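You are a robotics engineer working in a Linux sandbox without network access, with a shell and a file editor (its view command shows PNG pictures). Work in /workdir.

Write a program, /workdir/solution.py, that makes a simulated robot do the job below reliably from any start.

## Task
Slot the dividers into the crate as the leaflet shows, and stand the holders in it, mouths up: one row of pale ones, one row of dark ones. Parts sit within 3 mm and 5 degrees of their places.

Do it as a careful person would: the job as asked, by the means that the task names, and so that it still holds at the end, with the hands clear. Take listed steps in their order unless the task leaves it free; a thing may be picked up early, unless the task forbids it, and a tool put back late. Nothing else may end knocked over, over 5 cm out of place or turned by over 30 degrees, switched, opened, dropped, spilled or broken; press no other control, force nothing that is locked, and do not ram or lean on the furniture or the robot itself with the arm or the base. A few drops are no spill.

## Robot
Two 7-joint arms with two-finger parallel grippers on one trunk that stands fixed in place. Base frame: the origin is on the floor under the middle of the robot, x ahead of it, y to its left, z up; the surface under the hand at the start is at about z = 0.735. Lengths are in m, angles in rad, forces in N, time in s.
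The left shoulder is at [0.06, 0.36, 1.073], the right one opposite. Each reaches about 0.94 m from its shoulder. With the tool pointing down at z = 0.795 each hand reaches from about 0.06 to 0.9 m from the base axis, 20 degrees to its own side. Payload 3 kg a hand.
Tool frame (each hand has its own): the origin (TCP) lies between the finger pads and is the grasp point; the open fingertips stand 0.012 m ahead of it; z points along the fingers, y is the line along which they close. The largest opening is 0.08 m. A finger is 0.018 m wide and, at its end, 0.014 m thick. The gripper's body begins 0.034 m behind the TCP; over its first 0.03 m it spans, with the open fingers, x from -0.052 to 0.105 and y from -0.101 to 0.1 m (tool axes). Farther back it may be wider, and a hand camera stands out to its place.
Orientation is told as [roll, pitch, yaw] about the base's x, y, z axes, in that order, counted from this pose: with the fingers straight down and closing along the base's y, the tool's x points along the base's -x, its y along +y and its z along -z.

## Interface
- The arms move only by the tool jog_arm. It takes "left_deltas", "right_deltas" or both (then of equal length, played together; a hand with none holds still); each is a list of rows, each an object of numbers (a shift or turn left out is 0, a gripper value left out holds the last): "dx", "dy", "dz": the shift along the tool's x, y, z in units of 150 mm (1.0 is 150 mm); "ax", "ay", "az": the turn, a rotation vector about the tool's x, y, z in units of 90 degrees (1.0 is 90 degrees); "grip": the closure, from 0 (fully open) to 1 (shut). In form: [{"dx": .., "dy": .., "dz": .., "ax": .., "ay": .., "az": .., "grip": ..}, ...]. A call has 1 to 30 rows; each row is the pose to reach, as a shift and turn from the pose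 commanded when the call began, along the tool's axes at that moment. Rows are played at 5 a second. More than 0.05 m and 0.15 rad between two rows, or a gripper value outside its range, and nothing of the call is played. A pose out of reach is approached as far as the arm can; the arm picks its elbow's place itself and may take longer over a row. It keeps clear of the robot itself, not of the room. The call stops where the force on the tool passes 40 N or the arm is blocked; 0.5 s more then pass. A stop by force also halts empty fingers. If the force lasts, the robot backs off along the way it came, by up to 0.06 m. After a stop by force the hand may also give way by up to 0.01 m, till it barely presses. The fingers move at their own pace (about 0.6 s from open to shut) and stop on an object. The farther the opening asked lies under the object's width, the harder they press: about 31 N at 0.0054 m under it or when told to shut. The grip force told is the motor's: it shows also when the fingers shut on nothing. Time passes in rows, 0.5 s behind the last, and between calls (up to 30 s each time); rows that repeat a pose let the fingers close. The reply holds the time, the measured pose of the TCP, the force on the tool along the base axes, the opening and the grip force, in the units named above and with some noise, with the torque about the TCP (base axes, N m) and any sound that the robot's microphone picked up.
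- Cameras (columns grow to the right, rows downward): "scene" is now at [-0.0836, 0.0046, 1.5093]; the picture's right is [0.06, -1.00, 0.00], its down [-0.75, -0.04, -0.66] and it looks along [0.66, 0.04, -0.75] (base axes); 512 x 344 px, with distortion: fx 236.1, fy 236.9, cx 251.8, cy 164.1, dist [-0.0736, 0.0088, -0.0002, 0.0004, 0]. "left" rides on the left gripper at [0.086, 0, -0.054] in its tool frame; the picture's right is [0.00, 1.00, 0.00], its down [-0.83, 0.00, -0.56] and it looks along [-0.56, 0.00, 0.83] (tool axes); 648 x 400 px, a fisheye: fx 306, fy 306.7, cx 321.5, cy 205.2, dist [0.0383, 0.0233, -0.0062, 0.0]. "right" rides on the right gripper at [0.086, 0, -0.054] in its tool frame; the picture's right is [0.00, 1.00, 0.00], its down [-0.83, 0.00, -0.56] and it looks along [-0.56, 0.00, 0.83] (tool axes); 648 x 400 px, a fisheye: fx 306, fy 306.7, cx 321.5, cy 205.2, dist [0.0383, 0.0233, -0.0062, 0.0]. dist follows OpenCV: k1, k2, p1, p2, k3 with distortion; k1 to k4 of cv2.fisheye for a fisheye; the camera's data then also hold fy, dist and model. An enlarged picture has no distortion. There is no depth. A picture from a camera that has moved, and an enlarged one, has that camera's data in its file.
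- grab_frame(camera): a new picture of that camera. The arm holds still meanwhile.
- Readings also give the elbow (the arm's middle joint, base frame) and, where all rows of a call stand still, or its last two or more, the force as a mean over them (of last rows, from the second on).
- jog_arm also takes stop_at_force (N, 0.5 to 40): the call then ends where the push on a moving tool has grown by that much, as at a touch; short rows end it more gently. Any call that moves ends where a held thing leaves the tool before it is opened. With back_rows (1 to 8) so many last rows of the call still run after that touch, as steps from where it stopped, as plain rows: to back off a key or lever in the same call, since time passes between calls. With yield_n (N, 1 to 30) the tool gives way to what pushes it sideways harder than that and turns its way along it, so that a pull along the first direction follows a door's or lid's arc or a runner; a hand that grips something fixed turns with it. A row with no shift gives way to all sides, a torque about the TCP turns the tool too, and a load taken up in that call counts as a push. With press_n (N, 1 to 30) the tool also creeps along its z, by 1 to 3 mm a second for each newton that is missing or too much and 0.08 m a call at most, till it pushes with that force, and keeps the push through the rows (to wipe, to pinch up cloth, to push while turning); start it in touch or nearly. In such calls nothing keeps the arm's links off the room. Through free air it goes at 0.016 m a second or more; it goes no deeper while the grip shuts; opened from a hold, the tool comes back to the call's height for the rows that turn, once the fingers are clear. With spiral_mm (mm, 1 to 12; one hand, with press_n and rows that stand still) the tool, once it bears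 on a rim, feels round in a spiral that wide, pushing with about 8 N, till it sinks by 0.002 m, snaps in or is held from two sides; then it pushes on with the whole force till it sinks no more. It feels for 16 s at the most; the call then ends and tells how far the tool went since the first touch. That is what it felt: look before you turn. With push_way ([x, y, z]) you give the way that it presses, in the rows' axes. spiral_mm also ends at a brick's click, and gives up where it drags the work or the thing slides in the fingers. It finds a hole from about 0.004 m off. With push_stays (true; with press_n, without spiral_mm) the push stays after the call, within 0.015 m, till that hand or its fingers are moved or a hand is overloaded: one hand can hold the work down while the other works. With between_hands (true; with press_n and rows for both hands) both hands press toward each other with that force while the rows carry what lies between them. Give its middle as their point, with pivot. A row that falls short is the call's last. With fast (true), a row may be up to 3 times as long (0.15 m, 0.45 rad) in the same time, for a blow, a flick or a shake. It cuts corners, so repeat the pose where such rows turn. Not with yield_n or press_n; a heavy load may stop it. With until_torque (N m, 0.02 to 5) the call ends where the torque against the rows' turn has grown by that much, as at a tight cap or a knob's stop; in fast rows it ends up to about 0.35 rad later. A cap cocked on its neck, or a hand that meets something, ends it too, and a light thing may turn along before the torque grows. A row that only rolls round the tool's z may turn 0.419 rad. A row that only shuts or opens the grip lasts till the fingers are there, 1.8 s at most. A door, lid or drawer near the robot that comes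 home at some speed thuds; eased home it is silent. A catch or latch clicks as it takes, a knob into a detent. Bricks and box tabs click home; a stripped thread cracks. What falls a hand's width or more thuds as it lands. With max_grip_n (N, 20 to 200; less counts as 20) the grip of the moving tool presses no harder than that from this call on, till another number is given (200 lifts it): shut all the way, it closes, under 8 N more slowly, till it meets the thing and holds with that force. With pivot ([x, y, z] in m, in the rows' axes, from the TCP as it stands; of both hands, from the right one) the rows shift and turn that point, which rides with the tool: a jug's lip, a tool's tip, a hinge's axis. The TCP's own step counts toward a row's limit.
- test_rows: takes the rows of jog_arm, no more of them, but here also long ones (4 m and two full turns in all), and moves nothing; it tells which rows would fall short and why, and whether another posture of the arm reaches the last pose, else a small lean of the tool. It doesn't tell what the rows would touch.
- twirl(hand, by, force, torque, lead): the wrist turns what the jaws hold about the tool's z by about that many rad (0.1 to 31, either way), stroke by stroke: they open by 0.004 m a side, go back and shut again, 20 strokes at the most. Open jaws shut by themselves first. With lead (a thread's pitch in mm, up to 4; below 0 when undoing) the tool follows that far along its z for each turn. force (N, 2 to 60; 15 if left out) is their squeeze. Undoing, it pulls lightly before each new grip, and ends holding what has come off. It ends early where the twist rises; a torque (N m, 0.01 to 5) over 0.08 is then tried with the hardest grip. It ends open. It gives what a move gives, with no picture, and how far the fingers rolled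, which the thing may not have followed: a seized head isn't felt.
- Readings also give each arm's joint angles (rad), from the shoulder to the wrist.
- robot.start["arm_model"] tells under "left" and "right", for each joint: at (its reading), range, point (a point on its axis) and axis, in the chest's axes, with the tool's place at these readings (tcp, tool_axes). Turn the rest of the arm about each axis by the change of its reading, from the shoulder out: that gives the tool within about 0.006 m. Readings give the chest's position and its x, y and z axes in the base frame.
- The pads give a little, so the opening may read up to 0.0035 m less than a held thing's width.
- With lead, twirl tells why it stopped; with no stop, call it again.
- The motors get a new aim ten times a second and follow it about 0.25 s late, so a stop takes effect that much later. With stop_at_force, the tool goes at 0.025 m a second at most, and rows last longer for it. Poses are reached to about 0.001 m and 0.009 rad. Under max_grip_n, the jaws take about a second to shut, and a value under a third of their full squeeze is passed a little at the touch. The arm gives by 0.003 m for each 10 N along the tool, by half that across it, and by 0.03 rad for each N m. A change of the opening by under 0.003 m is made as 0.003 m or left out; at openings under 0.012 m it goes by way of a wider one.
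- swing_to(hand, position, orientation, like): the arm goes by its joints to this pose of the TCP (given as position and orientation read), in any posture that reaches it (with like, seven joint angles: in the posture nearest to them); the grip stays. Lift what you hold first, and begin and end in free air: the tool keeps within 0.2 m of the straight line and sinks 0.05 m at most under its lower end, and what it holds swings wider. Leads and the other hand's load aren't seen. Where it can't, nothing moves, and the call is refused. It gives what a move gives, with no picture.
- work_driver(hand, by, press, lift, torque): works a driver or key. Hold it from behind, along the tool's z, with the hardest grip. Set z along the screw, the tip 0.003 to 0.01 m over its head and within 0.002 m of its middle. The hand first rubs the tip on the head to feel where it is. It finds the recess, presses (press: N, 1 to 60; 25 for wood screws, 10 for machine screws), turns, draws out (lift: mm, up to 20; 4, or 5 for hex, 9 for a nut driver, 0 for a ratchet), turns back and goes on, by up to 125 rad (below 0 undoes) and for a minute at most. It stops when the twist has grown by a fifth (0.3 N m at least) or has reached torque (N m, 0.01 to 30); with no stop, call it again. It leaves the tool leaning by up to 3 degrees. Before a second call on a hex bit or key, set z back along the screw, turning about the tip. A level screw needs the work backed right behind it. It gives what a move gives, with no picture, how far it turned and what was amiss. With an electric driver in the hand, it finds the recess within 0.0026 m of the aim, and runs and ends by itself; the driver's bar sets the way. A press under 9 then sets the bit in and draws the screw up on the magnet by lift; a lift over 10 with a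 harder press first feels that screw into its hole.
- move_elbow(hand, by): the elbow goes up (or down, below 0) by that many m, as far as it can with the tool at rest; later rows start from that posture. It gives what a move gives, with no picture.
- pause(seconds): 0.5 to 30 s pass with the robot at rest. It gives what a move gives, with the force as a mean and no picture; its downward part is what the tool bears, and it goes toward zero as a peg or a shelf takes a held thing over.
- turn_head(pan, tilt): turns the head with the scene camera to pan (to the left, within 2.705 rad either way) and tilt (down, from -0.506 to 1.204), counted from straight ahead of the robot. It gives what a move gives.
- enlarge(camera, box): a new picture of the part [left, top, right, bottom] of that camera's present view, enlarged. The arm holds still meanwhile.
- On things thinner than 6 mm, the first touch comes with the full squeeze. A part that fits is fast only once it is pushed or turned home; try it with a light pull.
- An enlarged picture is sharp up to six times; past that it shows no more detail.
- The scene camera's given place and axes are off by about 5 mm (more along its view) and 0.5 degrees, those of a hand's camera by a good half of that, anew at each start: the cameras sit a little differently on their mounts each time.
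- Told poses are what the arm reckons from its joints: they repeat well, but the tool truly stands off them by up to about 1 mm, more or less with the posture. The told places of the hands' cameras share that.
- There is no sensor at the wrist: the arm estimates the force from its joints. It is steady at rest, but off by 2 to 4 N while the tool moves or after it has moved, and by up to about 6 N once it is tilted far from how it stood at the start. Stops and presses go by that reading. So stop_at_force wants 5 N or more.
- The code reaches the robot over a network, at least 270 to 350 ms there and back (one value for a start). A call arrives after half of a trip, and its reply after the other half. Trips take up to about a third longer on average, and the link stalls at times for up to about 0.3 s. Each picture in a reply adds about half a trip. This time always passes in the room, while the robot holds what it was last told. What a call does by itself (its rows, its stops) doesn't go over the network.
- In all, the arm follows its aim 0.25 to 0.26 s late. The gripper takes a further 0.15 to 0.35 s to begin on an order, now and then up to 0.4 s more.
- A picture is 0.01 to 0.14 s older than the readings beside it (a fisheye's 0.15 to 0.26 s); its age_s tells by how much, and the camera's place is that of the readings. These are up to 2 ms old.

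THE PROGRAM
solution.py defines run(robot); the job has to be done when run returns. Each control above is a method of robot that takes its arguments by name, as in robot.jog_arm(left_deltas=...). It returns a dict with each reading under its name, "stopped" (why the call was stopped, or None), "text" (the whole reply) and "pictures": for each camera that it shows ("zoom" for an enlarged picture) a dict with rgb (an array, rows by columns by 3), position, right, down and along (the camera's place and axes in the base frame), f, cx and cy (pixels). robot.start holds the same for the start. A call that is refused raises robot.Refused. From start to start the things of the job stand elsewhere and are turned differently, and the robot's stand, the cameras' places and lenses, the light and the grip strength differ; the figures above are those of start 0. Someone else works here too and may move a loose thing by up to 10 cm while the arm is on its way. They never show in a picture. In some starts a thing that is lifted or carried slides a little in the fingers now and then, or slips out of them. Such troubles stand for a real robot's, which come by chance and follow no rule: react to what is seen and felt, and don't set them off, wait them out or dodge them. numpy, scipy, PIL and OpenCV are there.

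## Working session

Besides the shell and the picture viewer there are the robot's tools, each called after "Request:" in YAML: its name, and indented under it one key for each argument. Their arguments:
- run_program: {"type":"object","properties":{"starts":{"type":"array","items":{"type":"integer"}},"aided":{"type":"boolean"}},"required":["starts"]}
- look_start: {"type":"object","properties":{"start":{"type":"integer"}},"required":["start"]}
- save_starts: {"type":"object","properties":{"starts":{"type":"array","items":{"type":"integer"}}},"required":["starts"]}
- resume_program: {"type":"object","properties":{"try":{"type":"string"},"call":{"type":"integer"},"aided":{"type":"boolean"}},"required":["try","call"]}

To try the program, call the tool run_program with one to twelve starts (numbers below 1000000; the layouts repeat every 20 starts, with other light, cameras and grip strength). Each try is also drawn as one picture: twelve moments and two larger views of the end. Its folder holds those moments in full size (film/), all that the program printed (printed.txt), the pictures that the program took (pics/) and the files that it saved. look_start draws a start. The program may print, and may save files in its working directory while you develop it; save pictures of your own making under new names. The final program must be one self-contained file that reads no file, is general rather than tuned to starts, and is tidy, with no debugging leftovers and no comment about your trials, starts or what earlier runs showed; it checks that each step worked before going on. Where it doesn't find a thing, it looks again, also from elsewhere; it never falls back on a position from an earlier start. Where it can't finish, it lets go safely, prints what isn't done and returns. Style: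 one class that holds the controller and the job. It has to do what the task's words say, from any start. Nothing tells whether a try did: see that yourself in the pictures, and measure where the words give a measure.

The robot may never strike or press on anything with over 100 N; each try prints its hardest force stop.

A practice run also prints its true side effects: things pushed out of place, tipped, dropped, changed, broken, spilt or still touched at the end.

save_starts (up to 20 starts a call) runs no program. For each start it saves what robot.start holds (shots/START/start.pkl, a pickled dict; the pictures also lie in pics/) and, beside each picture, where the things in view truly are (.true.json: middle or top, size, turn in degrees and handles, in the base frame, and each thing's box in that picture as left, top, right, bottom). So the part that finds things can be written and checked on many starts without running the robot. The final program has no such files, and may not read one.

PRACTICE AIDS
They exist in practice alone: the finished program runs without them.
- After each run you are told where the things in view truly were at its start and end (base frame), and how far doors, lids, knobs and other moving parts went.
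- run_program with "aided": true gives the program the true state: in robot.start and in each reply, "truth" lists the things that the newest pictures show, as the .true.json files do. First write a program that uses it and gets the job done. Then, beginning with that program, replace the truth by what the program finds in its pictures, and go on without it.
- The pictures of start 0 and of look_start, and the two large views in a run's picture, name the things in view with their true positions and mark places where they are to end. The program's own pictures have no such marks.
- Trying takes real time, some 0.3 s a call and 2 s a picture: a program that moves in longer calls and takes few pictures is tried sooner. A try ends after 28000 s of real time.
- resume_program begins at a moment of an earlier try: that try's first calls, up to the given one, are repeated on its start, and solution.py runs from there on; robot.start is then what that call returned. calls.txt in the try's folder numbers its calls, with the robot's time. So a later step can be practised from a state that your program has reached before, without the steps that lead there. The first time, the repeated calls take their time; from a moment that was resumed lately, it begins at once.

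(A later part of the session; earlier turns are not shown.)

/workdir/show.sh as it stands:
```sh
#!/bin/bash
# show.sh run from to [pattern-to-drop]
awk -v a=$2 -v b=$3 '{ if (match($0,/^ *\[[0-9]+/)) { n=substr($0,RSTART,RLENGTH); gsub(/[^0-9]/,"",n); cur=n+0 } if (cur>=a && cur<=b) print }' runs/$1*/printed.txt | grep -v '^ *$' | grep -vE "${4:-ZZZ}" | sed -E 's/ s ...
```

```bash
cd /workdir; W=150 ./show.sh 016_start38 141 179 "update|  fits|TRUTH" | head -50; echo ...; W=150 ./show.sh 016_start38 385 410 "update|  fits|TRUTH" | head -30
```

```text
[141] plan long(0.385,0.148,0.772 y90.0 l0.0 s0.76) left 2.0929 grip[[0.0,0.0,49.0] z[0.0,0.0,-1.0] w6 sk0] 
[146] descended 0.0028
[147] gripped long(0.384,0.149,0.772 y90.1 l0.0 err 0.1,-1.3,0.0 0.1d t180) 0.00 0.0060
[150] crate crate(0.498,0.036,0.770 y-98.5 l0.0 err -16.1,-16.9,-35.0 6.5d t12) 0.27 m[40.0,-4.7,0.1,-0.1,-0.2,-366.3]
[152] crate crate(0.444,0.068,0.770 y-86.5 l0.0 err -70.1,15.1,-35.0 18.5d t12) 0.32 m[44.6,23.2,0.3,-0.5,0.4,-166.8]
[155] crate crate(0.550,0.152,0.770 y-96.5 l0.0 err 35.9,99.1,-35.0 8.5d t12) 0.28 m[40.2,-4.8,0.1,-0.2,-0.3,-366.3]
[157] crate crate(0.634,-0.004,0.770 y-90.5 l0.0 err 119.9,-56.9,-35.0 14.5d t12) 0.32 m[44.5,22.9,0.3,-0.6,0.1,-167.0]
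[160] crate crate(0.498,0.032,0.770 y-98.5 l0.0 err -16.1,-20.9,-35.0 6.5d t12) 0.28 m[40.2,-4.8,0.1,-0.1,-0.2,-366.5]
[162] crate crate(0.452,0.068,0.770 y-88.5 l0.0 err -62.1,15.1,-35.0 16.5d t12) 0.31 m[44.8,22.9,0.3,-0.5,0.3,-166.9]
[165] crate crate(0.550,0.156,0.770 y-96.5 l0.0 err 35.9,103.1,-35.0 8.5d t12) 0.28 m[40.2,-4.9,0.1,-0.0,-0.2,-366.4]
[167] crate crate(0.638,-0.004,0.770 y-88.5 l0.0 err 123.9,-56.9,-35.0 16.5d t12) 0.32 m[44.7,22.8,0.3,-0.6,0.1,-167.1]
[172] load long( err -0.5,-0.1,2.9 0.2d t180) 0.72 m[1.5,0.0,-4.7,-10.0,2.4,-8.2]
[175] set down m[-2.0,0.2,3.6,-1.0,6.4,0.0]
[179] plan long(0.387,0.151,0.772 y-90.2 l0.0 err 0.7,1.9,0.0 -0.2d t177) left 2.1251 grip[[0.0,0.0,49.0] z[0.0,0.0,-1.0] w6 sk0] 
...
[387] crate crate(0.508,-0.024,0.770 y-108.5 l0.0 err -6.1,-76.9,-35.0 -3.5d t12) 0.24 m[23.9,28.5,0.2,0.1,0.1,-186.5]
[389] crate crate(0.638,-0.004,0.770 y-90.5 l0.0 err 123.9,-56.9,-35.0 14.5d t12) 0.31 m[44.7,23.0,0.3,-0.6,0.2,-165.6]
[392] crate crate(0.508,-0.024,0.770 y-108.5 l0.0 err -6.1,-76.9,-35.0 -3.5d t12) 0.24 m[25.7,28.3,0.1,0.0,0.1,-187.3]
[394] crate crate(0.638,-0.006,0.770 y-92.5 l0.0 err 123.9,-58.9,-35.0 12.5d t12) 0.31 m[44.5,23.0,0.3,-0.6,-0.1,-166.0]
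[399] load long( err 0.7,-0.9,2.0 0.3d t180) 0.73 m[1.9,-0.2,-1.1,-1.1,11.7,-4.2]
[402] set down m[0.5,-0.7,1.0,-4.0,-7.3,-2.0]
[405] DRILL 0 long tries
   [407] TEXT ['left hand out of reach,approached as far as the arm can: row 1']
real 2008 cpu 447 calls 408
```

View /workdir/runs/016_start38/film.png

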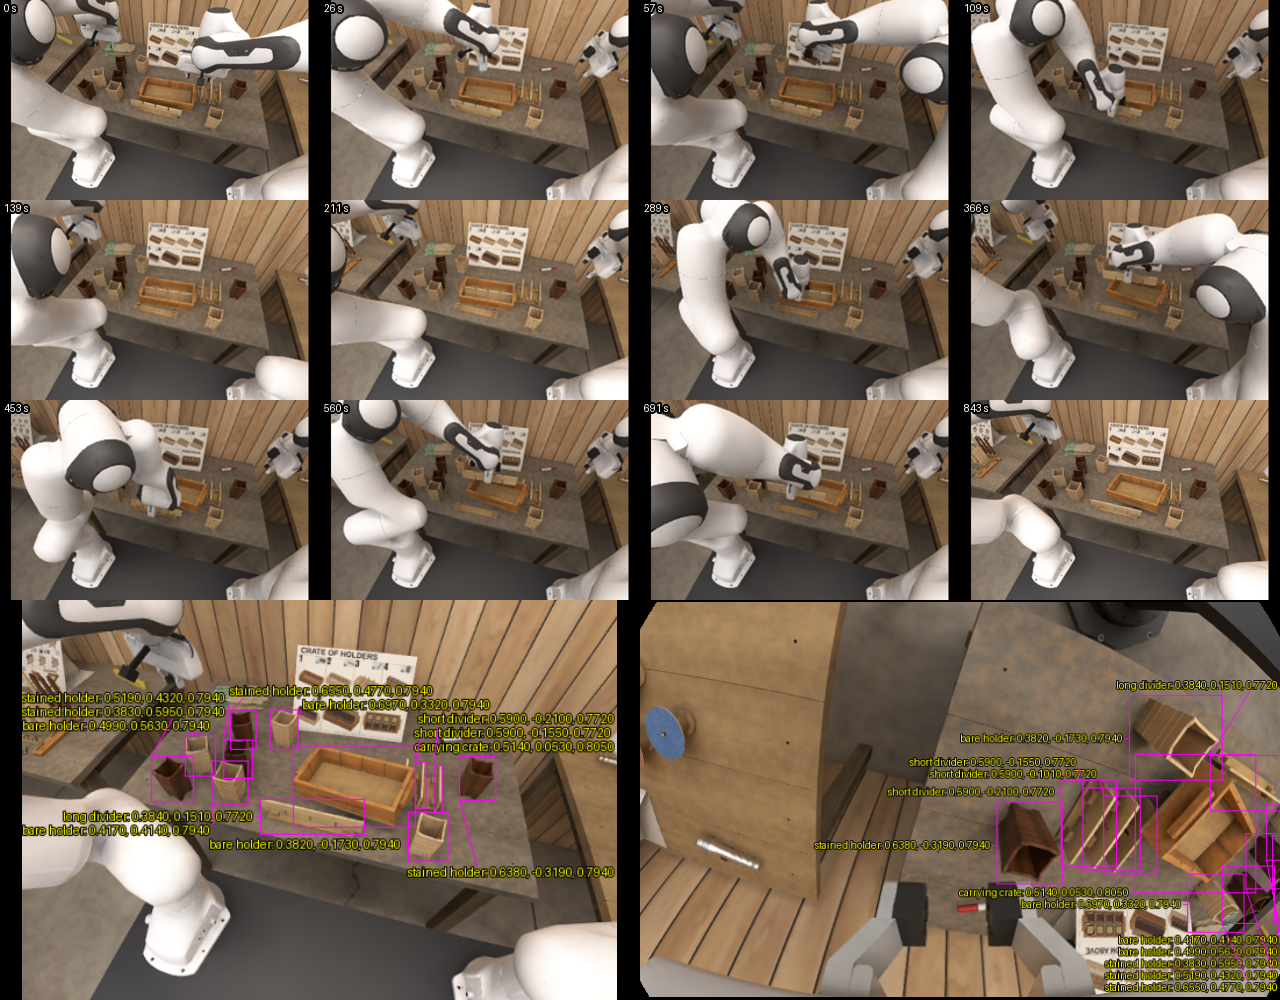

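```bash
cd /workdir && ls && wc -l src/*.py && cat build.sh show.sh && cat src/a_geom.py
```

```text
build.sh
cal.pkl
cam.py
cap.py
dev.py
mont.py
pics
replay.py
runs
shots
show.sh
solution.py
src
start0
t1.py
t10.py
t11.py
t12.py
t13.py
t14.py
t15.py
t16.py
t17.py
t18.py
t19.py
t2.py
t20.py
t21.py
t22.py
t23.py
t24.py
t25.py
t3.py
t4.py
t5.py
t6.py
t7.py
t8.py
t9.py
tmp
  306 src/a_geom.py
  341 src/b_vision.py
 1087 src/c_job.py
   48 src/y_drill.py
   28 src/y_resume.py
   11 src/y_slide.py
   66 src/z_harness.py
 1887 total
#!/bin/bash
cd /workdir; cat src/a_geom.py src/b_vision.py src/c_job.py src/z_harness.py $(for x in "$@"; do echo src/y_$x.py; done) > solution.py; python3 -c "import solution"
#!/bin/bash
# show.sh run from to [pattern-to-drop]
awk -v a=$2 -v b=$3 '{ if (match($0,/^ *\[[0-9]+/)) { n=substr($0,RSTART,RLENGTH); gsub(/[^0-9]/,"",n); cur=n+0 } if (cur>=a && cur<=b) print }' runs/$1*/printed.txt | grep -v '^ *$' | grep -vE "${4:-ZZZ}" | sed -E 's/ s0\.[0-9]+( b[0-9]+)? err/ err/; s/stopped in row ([0-9]+) \([a-z]+ hand\): the forc[e]?( on the tool changed by as much as was asked)?/stop\1/; s/ e\[[^]]*\]//g; s/, /,/g; s/ [0-9]+s\]/]/; s/(load [a-z]+)\([^ ]+ [^ ]+ [^ ]+/\1(/; s/(0\.[0-9][0-9])[0-9][0-9] /\1 /g;' | cut -c1-${W:-150}
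"""Slots the dividers into the crate and stands the holders in it.

Things are found by matching their outlines in the pictures, and measured by fitting wire
models to the pictures' edges. Poses are 4 x 4 matrices in the base frame; lengths are in m.
"""
from functools import lru_cache
from itertools import product
from types import SimpleNamespace as Record

import cv2
import numpy as np
from scipy.spatial.transform import Rotation

TABLE = 0.735
CRATE_X, CRATE_Y, CRATE_H = 0.161, 0.085, 0.070      # half length, half width, height
CRATE_WALL, CRATE_FLOOR = 0.012, 0.008
PITCH, SLOT = 0.076, 0.007                           # spacing of the cells, width of a groove
LONG, SHORT, BOARD_T, BOARD_H = 0.305, 0.153, 0.006, 0.058
RACK_FLOOR = 0.008
MOUTH, FOOT, HOLDER_H = 0.0347, 0.0289, 0.1175       # a holder's half widths and its height
HOLDER_WALL, RIM_SAG = 0.005, 0.0056
TAPER = (MOUTH - FOOT) / HOLDER_H
LEAFLET_X, LEAFLET_Y, LEAFLET_H = 0.21, 0.096, 0.265
MAX_OPENING, FINGERTIP = 0.08, 0.012
GRAZE = 0.004                                        # floors are taken as so much lower: fingertips may touch them
TOOL_DOWN = np.diag([-1.0, 1.0, -1.0])
UP = np.array([0.0, 0.0, 1.0])
NO_SOLIDS = np.zeros((0, 8, 3))


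# ---------------------------------------------------------------------------------- geometry

def frame(position=(0, 0, 0), axes=np.eye(3)):
    pose = np.eye(4)
    pose[:3, :3], pose[:3, 3] = axes, position
    return pose


def turn(vector):
    return cv2.Rodrigues(np.array(vector, float))[0]


def upright(x, y, z, yaw=0.0):
    return frame((x, y, z), turn((0, 0, yaw)))


def turned(x, y, z):
    return frame(axes=turn((x, y, z)))


def twist(values):
    """The pose of three shifts and a rotation vector."""
    return frame(values[:3], turn(values[3:]))


def untwist(pose):
    return np.r_[pose[:3, 3], Rotation.from_matrix(pose[:3, :3]).as_rotvec()]


def inverse(pose):
    return frame(-pose[:3, :3].T @ pose[:3, 3], pose[:3, :3].T)


def carry(pose, points):
    return np.asarray(points, float) @ pose[:3, :3].T + pose[:3, 3]


def heading(pose):
    return np.arctan2(pose[1, 0], pose[0, 0])


def lean(pose):
    return np.arccos(np.clip(pose[2, 2], -1, 1))


def wrap(angle, period=2 * np.pi):
    return (angle + period / 2) % period - period / 2


def block(x, y, z, x_top=None, y_top=None):
    """The eight corners of a box, or of a prism whose top differs from its bottom."""
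    levels = ((x, y, z[0]), (x_top or x, y_top or y, z[1]))
    return np.array([(xs[i], ys[j], level) for xs, ys, level in levels
                     for i in (0, 1) for j in (0, 1)], float)


def faces(solids):
    """Outward normals and offsets of the six faces of each eight-cornered solid."""
    quads = solids[:, [[0, 1, 3, 2], [4, 5, 7, 6], [0, 1, 5, 4],
                       [2, 3, 7, 6], [0, 2, 6, 4], [1, 3, 7, 5]]]
    normals = np.cross(quads[:, :, 2] - quads[:, :, 0], quads[:, :, 3] - quads[:, :, 1])
    normals /= np.linalg.norm(normals, axis=-1, keepdims=True)
    middles = quads.mean(2)
    outward = ((middles - solids.mean(1)[:, None]) * normals).sum(-1)
    normals *= np.sign(outward)[..., None]
    return normals, (normals * middles).sum(-1)


def hidden(points, eye, solids, slack=0.0004):
    """Which points have a solid between them and the eye."""
    result = np.zeros(len(points), bool)
    if not len(solids) or not len(points):
        return result
    rays = eye - points
    for normals, offsets in zip(*faces(solids)):
        room = (offsets - slack)[:, None] - normals @ points.T
        rate = normals @ rays.T
        reach = room / np.where(np.abs(rate) < 1e-9, 1e-9, rate)
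        enter = np.where(rate <= -1e-9, reach, 0).max(0)
        leave = np.where(rate > -1e-9, reach, 1).min(0)
        result |= np.maximum(enter, 0) < np.minimum(leave, 1)
    return result


def distances(points, solids):
    """For each point a lower bound of how far it stays outside the solids, 0.2 at the most."""
    near = ((solids.min(1) < points.max(0) + 0.1) & (solids.max(1) > points.min(0) - 0.1)).all(1)
    result = np.full(len(points), 0.2)
    for normals, offsets in zip(*faces(solids[near])):
        result = np.minimum(result, (normals @ points.T - offsets[:, None]).max(0))
    return result


def skin(solids, step):
    """Points all over the faces of the solids."""
    points = []
    for corners in solids:
        counts = [int(np.linalg.norm(corners[k] - corners[0]) / step) + 2 for k in (4, 2, 1)]
        grid = np.stack(np.meshgrid(*[np.linspace(0, 1, n) for n in counts]), -1).reshape(-1, 3)
        grid = grid[((grid == 0) | (grid == 1)).any(1)]
        bits = np.array([(k >> 2 & 1, k >> 1 & 1, k & 1) for k in range(8)])
        points.append(np.where(bits, grid[:, None], 1 - grid[:, None]).prod(-1) @ corners)
    return np.vstack(points)


# ------------------------------------------------------------------------------- wire models

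def wire_model(lines, solids, hull, step):
    """Samples polylines, given as (corners, is part of the top outline), every `step`."""
    points, ways, spans, top = [], [], [], []
    for corners, is_top in lines:
        corners = np.array(corners, float)
        for a, b in zip(corners[:-1], corners[1:]):
            length = np.linalg.norm(b - a)
            count = max(1, round(length / step))
            points += [a + (b - a) * (k + 0.5) / count for k in range(count)]
            ways += [(b - a) / length] * count
            spans += [length / count] * count
            top += [is_top] * count
    solids, hull = (np.reshape(boxes, (-1, 8, 3)) for boxes in (solids, hull))
    return Record(points=np.array(points), ways=np.array(ways), spans=np.array(spans),
                  top=np.array(top), solids=solids, hull=hull)


def turned_copies(lines, solids, count):
    """The lines and solids, repeated evenly round the z axis."""
    turns = [upright(0, 0, 0, 2 * np.pi * k / count) for k in range(count)]
    return ([(carry(t, corners), top) for t in turns for corners, top in lines],
            [carry(t, solid) for t in turns for solid in solids])


def crate_model():
    """Origin under the middle, x along the length."""
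    x, y, h, floor = CRATE_X, CRATE_Y, CRATE_H, CRATE_FLOOR
    xi, yi, gap = x - CRATE_WALL, y - CRATE_WALL, SLOT / 2 + 0.002
    lines = [([(-x, y, h), (x, y, h), (x, -y, h)], True),
             ([(-x, y, 0), (x, y, 0), (x, -y, 0)], False)]
    lines += [([(x, s * y, 0), (x, s * y, h)], False) for s in (-1, 1)]
    stops = [-xi - gap, -PITCH, 0, PITCH, xi + gap]
    for z in (floor, h):
        lines += [([(a + gap, yi, z), (b - gap, yi, z)], z == h) for a, b in zip(stops, stops[1:])]
        lines += [([(xi, s * gap, z), (xi, s * yi, z)], z == h) for s in (-1, 1)]
    for side in (-SLOT / 2, SLOT / 2):
        lines += [([(g + side, yi, floor + 0.004), (g + side, yi, h - 0.004)], False)
                  for g in stops[1:-1]]
        lines.append(([(xi, side, floor + 0.004), (xi, side, h - 0.004)], False))
    solids = [block((-x, x), (yi, y), (0, h)), block((xi, x), (-y, y), (0, h)),
              block((0, x), (-y, y), (0, floor)),
              block((x, x + 0.014), (-0.048, 0.048), (h - 0.024, h - 0.008))]
    lines, solids = turned_copies(lines, solids, 2)
    return wire_model(lines, solids, solids, 0.004)


def divider_model(length, slots, slots_up):
    """Origin under the middle, x along the length."""
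    x, y, h, gap, bevel = length / 2, BOARD_T / 2, BOARD_H, 0.0033, 0.002
    cut, whole, inner = (h, 0, h - bevel) if slots_up else (0, h, bevel)
    stops = [-x - gap, *slots, x + gap]
    teeth = [(a + gap, b - gap) for a, b in zip(stops, stops[1:])]
    sides = [g + s * gap for g in slots for s in (-1, 1)]
    lines = [([(x, s * y, bevel), (x, s * y, h)], False) for s in (-1, 1)]
    lines.append(([(-x, y, whole), (x, y, whole)], not slots_up))
    lines += [([(a + bevel, y, cut), (b - bevel, y, cut)], slots_up) for a, b in teeth]
    lines += [([(side, y, h / 2), (side, y, inner)], False) for side in sides]
    crossings = [(x, h), (x, bevel)] + [(side, z) for side in sides[1::2] for z in (inner, h / 2)]
    lines += [([(at, t, z) for t in np.linspace(-0.0022, 0.0022, 5)], z == h) for at, z in crossings]
    lines, _ = turned_copies(lines, [], 2)
    solids = [block((-x, x), (-y, y), sorted((whole, h / 2)))]
    solids += [block(tooth, (-y, y), sorted((h / 2 + 0.01 * (whole - cut), inner))) for tooth in teeth]
    solids += [block((a + bevel, b - bevel), (-y, y), (0, h)) for a, b in teeth]
    return wire_model(lines, solids, [block((-x, x), (-y, y), (0, h))], 0.003)


def half_width(z):
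    """Half the outer width of a holder at this height over its foot."""
    return FOOT + TAPER * z


def holder_model():
    """Origin under the middle of the foot, a wall facing along each of x and y."""
    h, low, flat = HOLDER_H, HOLDER_H - RIM_SAG, 0.013
    lines = [([(FOOT, FOOT, 0), (MOUTH, MOUTH, h)], False),
             ([(-FOOT, FOOT, 0), (-0.015, FOOT, 0)], False),
             ([(0.015, FOOT, 0), (FOOT, FOOT, 0)], False),
             ([(-0.012, half_width(0.008), 0.008), (0.012, half_width(0.008), 0.008)], False)]
    for inset in (0, HOLDER_WALL):
        a, b = MOUTH - inset, half_width(low) - inset
        lines.append(([(-a, a, h), (-flat, b, low), (flat, b, low), (a, a, h)], True))
    w = half_width(low)
    solids = [block((-FOOT, FOOT), (FOOT - HOLDER_WALL, FOOT), (0, low),
                    (-w, w), (w - HOLDER_WALL, w))]
    for s in (-1, 1):
        solids.append(block((s * flat, s * w), (w - HOLDER_WALL, w), (low, h),
                            (s * (MOUTH - 0.003), s * MOUTH), (MOUTH - HOLDER_WALL, MOUTH)))
    lines, solids = turned_copies(lines, solids, 4)
    solids.append(block((-FOOT, FOOT), (-FOOT, FOOT), (0.008, 0.014)))
    hull = [block((-FOOT, FOOT), (-FOOT, FOOT), (0, h), (-MOUTH, MOUTH), (-MOUTH, MOUTH))]
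    return wire_model(lines, solids, hull, 0.003)


def leaflet_model():
    """A tent card: origin under its middle, x along the ridge, the printed side toward -y."""
    x, y, h, ridge = LEAFLET_X, LEAFLET_Y, LEAFLET_H, 0.04
    lines = [([(-x, ridge, h), (x, ridge, h)], True), ([(-x, -y, 0), (x, -y, 0)], True)]
    lines += [([(s * x, -y, 0), (s * x, ridge, h)], False) for s in (-1, 1)]
    solids = [block((-x, x), (-y, y), (0, h), (-x, x), (ridge - 0.001, ridge + 0.001))]
    return wire_model(lines, solids, solids, 0.008)


def rack_model(post):
    """A divider's share of its rack, in the divider's frame; `post` is where the posts stand."""
    base = block((-post - 0.022, post + 0.022), (-0.0235, 0.0235), (-RACK_FLOOR, -GRAZE))
    posts = [block((x - 0.012, x + 0.012), (y - 0.0053, y + 0.0053), (0, 0.018))
             for x in (-post, post) for y in (-0.0092, 0.0092)]
    lines = [(corners[[4, 5, 7, 6, 4]], True) for corners in posts]
    return wire_model(lines, [base, *posts], [base, *posts], 0.003)


def pad_model(side):
    """The outline of a finger's dark pad as the hand's camera sees it; origin on its face."""
    x, inner, outer, tip, root = 0.0096, side * 0.0035, side * 0.0087, 0.0082, -0.0058
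    corners = [(x, inner, tip), (x, outer, tip), (x, outer, root), (-x, outer, root), (-x, inner, root)]
    return wire_model([(corners, False)], [], [], 0.002)


def hand_solids(opening):
    """Fingers, body, camera and wrist in the tool frame."""
    solids = [block((-0.032, 0.032), (-0.103, 0.103), (-0.110, -0.035)),
              block((-0.053, -0.030), (-0.020, 0.020), (-0.080, -0.036)),
              block((0.068, 0.106), (-0.018, 0.018), (-0.080, -0.036)),
              block((-0.060, 0.075), (-0.100, 0.100), (-0.260, -0.105))]
    for s in (-1, 1):
        pad = (s * opening / 2, s * (opening / 2 + 0.014))
        root = (s * (opening / 2 + 0.008), s * (opening / 2 + 0.027))
        solids += [block((-0.0095, 0.0095), pad, (-0.010, FINGERTIP)),
                   block((-0.011, 0.011), root, (-0.035, -0.010), None, pad)]
    return np.array(solids)


@lru_cache(None)
def hand_skin(opening):
    solids = hand_solids(opening)
    return np.vstack([skin(solids[:4], 0.015), skin(solids[4:], 0.006)])


def beam(a, b, radius):
    """A square bar from a to b, long enough to cover round ends."""
    way = (b - a) / np.linalg.norm(b - a)
    side = np.cross(way, np.eye(3)[np.abs(way).argmin()])
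    side /= np.linalg.norm(side)
    reach = (-radius, np.linalg.norm(b - a) + radius)
    return carry(frame(a, np.c_[side, np.cross(way, side), way]),
                 block((-radius, radius), (-radius, radius), reach))


def middle(model):
    return model.hull.reshape(-1, 3).mean(0)


def joined(model, part, pose):
    """The model with a part fixed to it."""
    return Record(points=np.vstack([model.points, carry(pose, part.points)]),
                  ways=np.vstack([model.ways, part.ways @ pose[:3, :3].T]),
                  spans=np.r_[model.spans, part.spans], top=np.r_[model.top, part.top],
                  solids=np.vstack([model.solids, carry(pose, part.solids)]),
                  hull=np.vstack([model.hull, carry(pose, part.hull)]))


MODELS = {"crate": crate_model(), "leaflet": leaflet_model(),
          "long": divider_model(LONG, (-PITCH, 0, PITCH), True), "long rack": rack_model(0.110),
          "short": divider_model(SHORT, (0,), False), "short rack": rack_model(0.045),
          "pale": holder_model(), "dark": holder_model()}
PADS = {side: pad_model(side) for side in (-1, 1)}
TABLE_TOP = block((0.1, 1.3), (-1, 1), (TABLE - 0.2, TABLE - GRAZE))
```

```bash
cd /workdir && cat src/b_vision.py
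```

```text
# ------------------------------------------------------------------------------------ vision

def told_pose(picture):
    axes = np.c_[picture["right"], picture["down"], picture["along"]]
    return frame(picture["position"], Rotation.from_matrix(axes).as_matrix())


def make_view(camera, picture, error):
    """A picture ready for measuring. `error` holds the camera's mounting error as a twist."""
    image = cv2.GaussianBlur(picture["rgb"].astype(np.float32), (0, 0), 0.8)
    image *= 100 / max(np.median(image), 20)
    lit = np.ones(image.shape[:2], np.uint8)
    if picture.get("model") == "fisheye":
        rows, columns = np.indices(lit.shape)
        lit[np.hypot(columns - picture["cx"], rows - picture["cy"]) > 1.1 * picture["f"]] = 0
    lit[:3], lit[-3:], lit[:, :3], lit[:, -3:] = 0, 0, 0, 0
    return Record(camera=camera, lens=picture, told=told_pose(picture), error=error, image=image, lit=lit,
                  du=cv2.Scharr(image, -1, 1, 0) / 32, dv=cv2.Scharr(image, -1, 0, 1) / 32,
                  hands=NO_SOLIDS, tool=None, opening=None)


def eye_pose(view):
    return view.told @ twist(view.error)


def project(view, points):
    """The pixels at which points of the base frame show."""
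    lens = view.lens
    x, y, z = np.moveaxis(carry(inverse(eye_pose(view)), points), -1, 0)
    if lens.get("model") == "fisheye":
        radius = np.hypot(x, y) + 1e-12
        angle = np.minimum(np.arctan2(radius, z), 1.5)
        scale = angle * np.polyval([*lens["dist"][::-1], 1], angle ** 2) / radius
        u, v = x * scale, y * scale
    else:
        z = np.maximum(z, 1e-3)
        u, v = np.clip(x / z, -9, 9), np.clip(y / z, -9, 9)
        if lens.get("model") == "radial":
            k1, k2, p1, p2, k3 = lens["dist"]
            r2 = u * u + v * v
            gain = 1 + r2 * (k1 + r2 * (k2 + r2 * k3))
            u, v = (u * gain + 2 * p1 * u * v + p2 * (r2 + 2 * u * u),
                    v * gain + 2 * p2 * u * v + p1 * (r2 + 2 * v * v))
    return np.stack([u * lens["f"] + lens["cx"], v * lens.get("fy", lens["f"]) + lens["cy"]], -1)


def sample(image, pixels, method=cv2.INTER_LINEAR):
    flat = pixels.astype(np.float32).reshape(-1, 2)
    grid = np.pad(flat, ((0, 256 - len(flat) % 256), (0, 0))).reshape(-1, 256, 2)
    values = cv2.remap(image, grid, None, method).reshape(-1, *image.shape[2:])
    return values[:len(flat)].reshape(pixels.shape[:-1] + image.shape[2:])


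def in_sight(view, points, solids):
    """Which of the points lie in the picture with neither a solid nor a hand before them."""
    eye = eye_pose(view)[:3, 3]
    seen = sample(view.lit, project(view, points), cv2.INTER_NEAREST) > 0
    seen[seen] = ~hidden(points[seen], eye, view.hands, -0.002)
    seen[seen] = ~hidden(points[seen], eye, solids)
    return seen


def hulls(things):
    return np.vstack([NO_SOLIDS, *(carry(thing.pose, thing.model.hull) for thing in things)])


def match_edges(view, model, pose, others, reach):
    """Pairs the model's visible points with picture edges at most `reach` pixels across."""
    points = carry(pose, model.points)
    index = np.flatnonzero(in_sight(view, points, np.vstack([carry(pose, model.solids), others])))
    if not len(index):
        return None
    points = points[index]
    pixels = project(view, points)
    along = project(view, points + 0.001 * model.ways[index] @ pose[:3, :3].T) - pixels
    length = np.linalg.norm(along, axis=1) + 1e-9
    along /= length[:, None]
    across = along[:, ::-1] * (1, -1)
    steps = np.arange(-reach - 0.5, reach + 0.75, 0.5)
    grid = pixels[:, None] + steps[:, None] * across[:, None]
    du, dv = (sum(sample(d, grid + k * along[:, None]) for k in (-1, 0, 1)) / 3
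              for d in (view.du, view.dv))
    normal, tangent = (np.linalg.norm(du * w[:, :1, None] + dv * w[:, 1:, None], axis=-1)
                       for w in (across, along))
    before, here, after = normal[:, :-2], normal[:, 1:-1], normal[:, 2:]
    clean = np.maximum(here - 1.5 * tangent[:, 1:-1], 0) * ((here >= before) & (here > after))
    strength = clean ** 2 / (clean ** 2 + 3.0 ** 2)
    best = (strength * clean ** 0.25 * np.exp(-(steps[1:-1] / reach) ** 2)).argmax(1)
    pick = np.arange(len(best)), best
    bend = np.minimum(before[pick] + after[pick] - 2 * here[pick], -1e-6)
    offset = steps[1:-1][best] + np.clip(0.25 * (before[pick] - after[pick]) / bend, -0.5, 0.5)
    scale = view.lens["f"] / np.linalg.norm(points - view.told[:3, 3], axis=1)
    return Record(index=index, across=across, target=(pixels * across).sum(1) + offset,
                  offset=offset, strength=strength[pick], scale=scale,
                  share=np.minimum(1, 1000 * length * np.minimum(1 / scale, model.spans[index] / 2)))


def fit_edges(scenes, spread, reaches=(6, 4, 3, 2, 2), start=None):
    """Adjusts values so that models lie on the pictures' edges.

    `scenes(values)` lists (view, model, pose, hiding solids); `spread` tells how far from zero
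    each value is expected to lie. Returns the values and their remaining standard errors.
    """
    spread = np.array(spread, float)
    values = np.zeros(len(spread)) if start is None else np.array(start, float)
    hessian = np.diag(spread ** -2)
    for reach in reaches:
        matches = [match_edges(*scene, reach) for scene in scenes(values)]
        found = [m for m in matches if m]
        if not found:
            break

        def misses(trial):
            return np.concatenate([
                (project(view, carry(pose, model.points[m.index])) * m.across).sum(1) - m.target
                for (view, model, pose, _), m in zip(scenes(trial), matches) if m])

        miss = misses(values)
        slopes = np.stack([(misses(values + 1e-5 * axis) - miss) / 1e-5
                           for axis in np.eye(len(values))], 1)
        noise = np.concatenate([np.hypot(0.6, 0.0004 * m.scale) for m in found])
        trust = np.concatenate([m.strength * m.share for m in found]) / noise ** 2 / 4
        change = np.zeros(len(values))
        for width in (reach / 2, reach / 3, reach / 4, reach / 4):
            weight = trust / (1 + ((miss + slopes @ change) / np.maximum(width, noise)) ** 2) ** 2
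            hessian = slopes.T @ (weight[:, None] * slopes) + np.diag(spread ** -2)
            change = -np.linalg.solve(hessian, slopes.T @ (weight * miss) + values / spread ** 2)
        values = values + change
    return values, np.sqrt(np.diag(np.linalg.inv(hessian)))


def agreement(scenes):
    """The share of the visible model edges that the pictures show, and how many are visible."""
    hits = total = 0.0
    for scene in scenes:
        m = match_edges(*scene, 2.5)
        if m:
            tolerance = np.hypot(1.0, 0.0005 * m.scale)
            hits += (m.share * m.strength * np.exp(-(m.offset / tolerance) ** 2 / 2)).sum()
            total += m.share.sum()
    return hits / (total + 5), total


def fit_pose(views, model, pose, others, spread, reaches=(6, 4, 3, 2, 2), pivot=np.eye(4)):
    """Refines a pose; `spread` gives the leeway of its twist about `pivot`, in the pivot's axes.

    Where the first picture is a hand's, those of other cameras may be off against it a little.
    """
    free = np.flatnonzero(spread)
    back = inverse(pivot)
    first = views[0].camera
    guests = sorted({view.camera for view in views} - {first}) if first != "scene" else []

    def moved(values):
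        full = np.zeros(6)
        full[free] = values[:len(free)]
        return pose @ pivot @ twist(full) @ back

    def scenes(values):
        shifts = dict(zip(guests, values[len(free):].reshape(-1, 3)))
        return [(view, model, frame(shifts.get(view.camera, 0)) @ moved(values), others)
                for view in views]

    values, errors = fit_edges(scenes, [*np.array(spread)[free], *[0.0008] * 3 * len(guests)], reaches)
    score, count = agreement(scenes(values))
    return Record(pose=moved(values), score=score, count=count, errors=errors[:len(free)])


def evidence(fit):
    """Ranks rival fits: edges that show count for a fit, and those that are missing against it."""
    return (fit.score - 0.3) * np.sqrt(fit.count)


def edge_map(view, blur):
    """The picture's edge directions as blurred doubled-angle unit vectors."""
    slope = view.du + 1j * view.dv
    field = view.lit * (slope ** 2).sum(-1) / ((np.abs(slope) ** 2).sum(-1) + 3.0 ** 2)
    return cv2.GaussianBlur(np.dstack([field.real, field.imag]).astype(np.float32), (0, 0), blur)


def scan(view, model, poses, chosen, blur):
    """Rough scores of many poses: how well the chosen model points lie along picture edges."""
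    field = edge_map(view, blur)
    ends = np.stack([model.points[chosen], model.points[chosen] + 0.001 * model.ways[chosen]])
    scores = []
    for batch in np.array_split(poses, len(poses) // 200 + 1):
        a, b = (project(view, p @ batch[:, :3, :3].transpose(0, 2, 1) + batch[:, None, :3, 3])
                for p in ends)
        way = (b - a) @ (1, 1j)
        scores.append(-(sample(field, a) @ (1, -1j) * way ** 2 / (np.abs(way) ** 2 + 1e-3)).real.mean(1))
    return np.concatenate(scores)


def edge_field(views, xs, ys, z):
    """Edge directions of the pictures laid onto a level plane, as doubled-angle unit vectors."""
    plane = np.stack([*np.meshgrid(xs, ys), np.full((len(ys), len(xs)), z)], -1)
    total, cover = np.zeros(plane.shape[:2], np.complex64), np.zeros(plane.shape[:2], np.float32)
    for view in views:
        pixels = project(view, plane)
        image = cv2.GaussianBlur(sample(view.image, pixels), (0, 0), 0.6)
        lit = cv2.erode(sample(view.lit, pixels, cv2.INTER_NEAREST), np.ones((3, 3)))
        slope = (cv2.Scharr(image, -1, 1, 0) + 1j * cv2.Scharr(image, -1, 0, 1)) / 32
        total += lit * (slope ** 2).sum(-1) / ((np.abs(slope) ** 2).sum(-1) + 4.0 ** 2)
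        cover += lit
    return total / np.maximum(cover, 1)


def search(views, points, ways, region, yaws, count, step=0.0015, apart=0.03):
    """The best places (score, x, y, yaw) for an outline whose points have fixed heights."""
    margin = int(np.linalg.norm(points[:, :2], axis=1).max() / step) + 2
    xs, ys = (np.arange(a - margin * step, b + margin * step, step) for a, b in region)
    levels = np.round((points[:, 2] - points[:, 2].max()) / 0.005)
    fields = {level: edge_field(views, xs, ys, points[levels == level, 2].mean())
              for level in np.unique(levels)}
    shape = len(ys) - 2 * margin, len(xs) - 2 * margin
    best, best_yaw = np.full(shape, -1, np.float32), np.zeros(shape, np.float32)
    for yaw in yaws:
        spot = (points[:, 0] + 1j * points[:, 1]) * np.exp(1j * yaw) / step + margin * (1 + 1j)
        way = -np.exp(2j * (np.arctan2(ways[:, 1], ways[:, 0]) + yaw))
        score = np.zeros(shape, np.float32)
        for level, field in fields.items():
            stencil = np.zeros((2 * margin + 1, 2 * margin + 1), np.complex64)
            on = levels == level
            np.add.at(stencil, (np.rint(spot[on].imag).astype(int),
                                np.rint(spot[on].real).astype(int)), way[on])
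            score += cv2.matchTemplate(*(np.dstack([a.real, a.imag]).astype(np.float32)
                                         for a in (field, stencil)), cv2.TM_CCORR)
        better = score > best
        best[better], best_yaw[better] = score[better], yaw
    places = []
    for _ in range(count):
        row, column = np.unravel_index(best.argmax(), shape)
        places.append((best[row, column] / len(points), xs[column + margin], ys[row + margin],
                       best_yaw[row, column]))
        cv2.circle(best, (int(column), int(row)), int(apart / step), -1, -1)
    return [place for place in places if place[0] > 0]


def unexplained(view, things):
    """The view without the edges of these things and without the leaflet's print."""
    lit = view.lit.copy()
    for thing in things:
        points = carry(thing.pose, skin(thing.model.hull, 0.005) if thing.kind == "leaflet" else thing.model.points)
        points = points[in_sight(view, points, np.vstack([carry(thing.pose, thing.model.solids),
                                                          hulls(t for t in things if t is not thing)]))]
        sizes = view.lens["f"] * (0.005 if thing.kind == "leaflet" else 0.0025)
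        sizes = sizes / np.linalg.norm(points - view.told[:3, 3], axis=1)
        for (u, v), size in zip(np.rint(project(view, points)), np.ceil(sizes)):
            cv2.circle(lit, (int(u), int(v)), int(size), 0, -1)
    return Record(**{**vars(view), "lit": lit})


def edge_volume(views, points, solids):
    """For each point in space a quadratic form: how well the pictures show an edge through it
    that runs in a given direction."""
    forms, cover = np.zeros((len(points), 3, 3), np.float32), np.zeros(len(points), np.float32)
    for view in views:
        index = np.flatnonzero(in_sight(view, points, solids))
        pixels = project(view, points[index])
        ways = np.stack([(project(view, points[index] + 0.001 * axis) - pixels) @ (1, 1j)
                         for axis in np.eye(3)], 1)
        ways /= np.linalg.norm(ways, axis=1, keepdims=True) / np.sqrt(2)
        blur = 0.0025 * view.lens["f"] / np.linalg.norm(points.mean(0) - view.told[:3, 3])
        edges = sample(edge_map(view, blur), pixels) @ (1, -1j)
        forms[index] -= (edges[:, None, None] * ways[:, :, None] * ways[:, None]).real
        cover[index] += 1
    return forms.reshape(-1, 9) / np.maximum(cover, len(views) / 2)[:, None]


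def tumbles(model):
    """Orientations that cover all the ways in which a fallen part may lie."""
    size = np.ptp(model.hull[0], axis=0)
    count = int(4 * np.pi * (size.max() / 0.022) ** 2)
    heights = np.linspace(-1, 1, count)
    if size[2] > size[0]:
        base, rolls = np.eye(3), np.arange(0, 90, 15)
    else:
        base, rolls = turn((0, -np.pi / 2, 0)), np.arange(0, 180, 15)
        heights = heights[(heights >= 0) & (heights < 0.14 / size[0])]
    return [turn((0, 0, 2.39996 * k)) @ turn((0, np.arccos(height), 0)) @ turn((0, 0, roll)) @ base
            for k, height in enumerate(heights) for roll in np.radians(rolls)]


def search_space(views, model, centre, things, count, span=0.17, step=0.005):
    """The best rough poses, in any orientation, of a part that rests among things near `centre`."""
    offsets, solids = model.points - middle(model), hulls(things)
    margin = int(np.linalg.norm(offsets, axis=1).max() / step) + 1
    corner = np.array([centre[0] - span, centre[1] - span, TABLE + 0.003])
    inner = np.array([2 * span / step, 2 * span / step, 0.165 / step], int)
    forms = np.zeros((9, *(inner + 2 * margin)), np.float32)
    room = np.full(inner + 2 * margin, 100, np.int8)           # mm to the nearest thing
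    grid = corner[:2] + step * (np.indices(room.shape[:2]).reshape(2, -1).T - margin)
    views = [unexplained(view, things) for view in views]
    for k in range(room.shape[2]):
        layer = np.c_[grid, np.full(len(grid), corner[2] + step * (k - margin))]
        depth = np.minimum(distances(layer, solids), layer[:, 2] - TABLE)
        room[:, :, k] = np.clip(1000 * depth, -100, 100).reshape(room.shape[:2])
        if -step < layer[0, 2] - TABLE < 0.22:
            forms[..., k] = edge_volume(views, layer, solids).T.reshape(forms.shape[:3])
    shell = skin(model.hull, 0.016) - middle(model)
    core = np.unique(shell - np.clip(shell, -0.009, 0.009), axis=0)
    depth = 1000 * min(0.009, np.ptp(shell, axis=0).min() / 2)
    spaced = np.diff(np.cumsum(model.spans) // 0.009, prepend=0) > 0
    points, offsets, axis = model.points[spaced], offsets[spaced], np.abs(model.ways[spaced]).argmax(1)

    def windows(points, axes):
        return [tuple(slice(a, a + n) for a, n in zip(cell, inner))
                for cell in np.rint(points @ axes.T / step).astype(int) + margin]

    found = []
    for axes in tumbles(model):
        eyes = [(view.told[:3, 3] - (*centre[:2], TABLE)) @ axes + middle(model) for view in views[:3]]
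        shown = np.mean([~hidden(points, eye, model.solids) for eye in eyes], 0) > 0.5
        volumes = np.tensordot(np.einsum("ik,jk->kij", axes, axes).reshape(3, 9).astype(np.float32), forms, 1)
        score, gap = np.zeros(inner, np.float32), np.full(inner, 100, np.int8)
        for k, window in zip(axis[shown], windows(offsets[shown], axes)):
            score += volumes[k][window]
        for window in windows(core, axes):
            np.minimum(gap, room[window], out=gap)
        score[np.abs(gap - depth) > 9] = -np.inf
        spot = corner + step * np.array(np.unravel_index(score.argmax(), inner))
        found.append((score.max() / (shown.sum() + 10), frame(spot - axes @ middle(model), axes)))
    poses, boxes = [], np.ones((1, 8, 3))
    for _, pose in sorted(found, key=lambda pair: -pair[0]):
        box = carry(pose, model.hull[0])
        if np.linalg.norm(boxes[:, :, None] - box, axis=-1).min(1).max(1).min() > 0.012:
            poses.append(pose)
            boxes = np.vstack([boxes, [box]])
        if len(poses) == count:
            break
    return poses


def tone(views, points, solids):
    """The median colour at these points; a picture's median brightness counts as 100."""
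    colours = [sample(view.image, project(view, points))[in_sight(view, points, solids)]
               for view in views]
    colours = np.vstack(colours)
    return np.median(colours, 0) if len(colours) else np.zeros(3)
```

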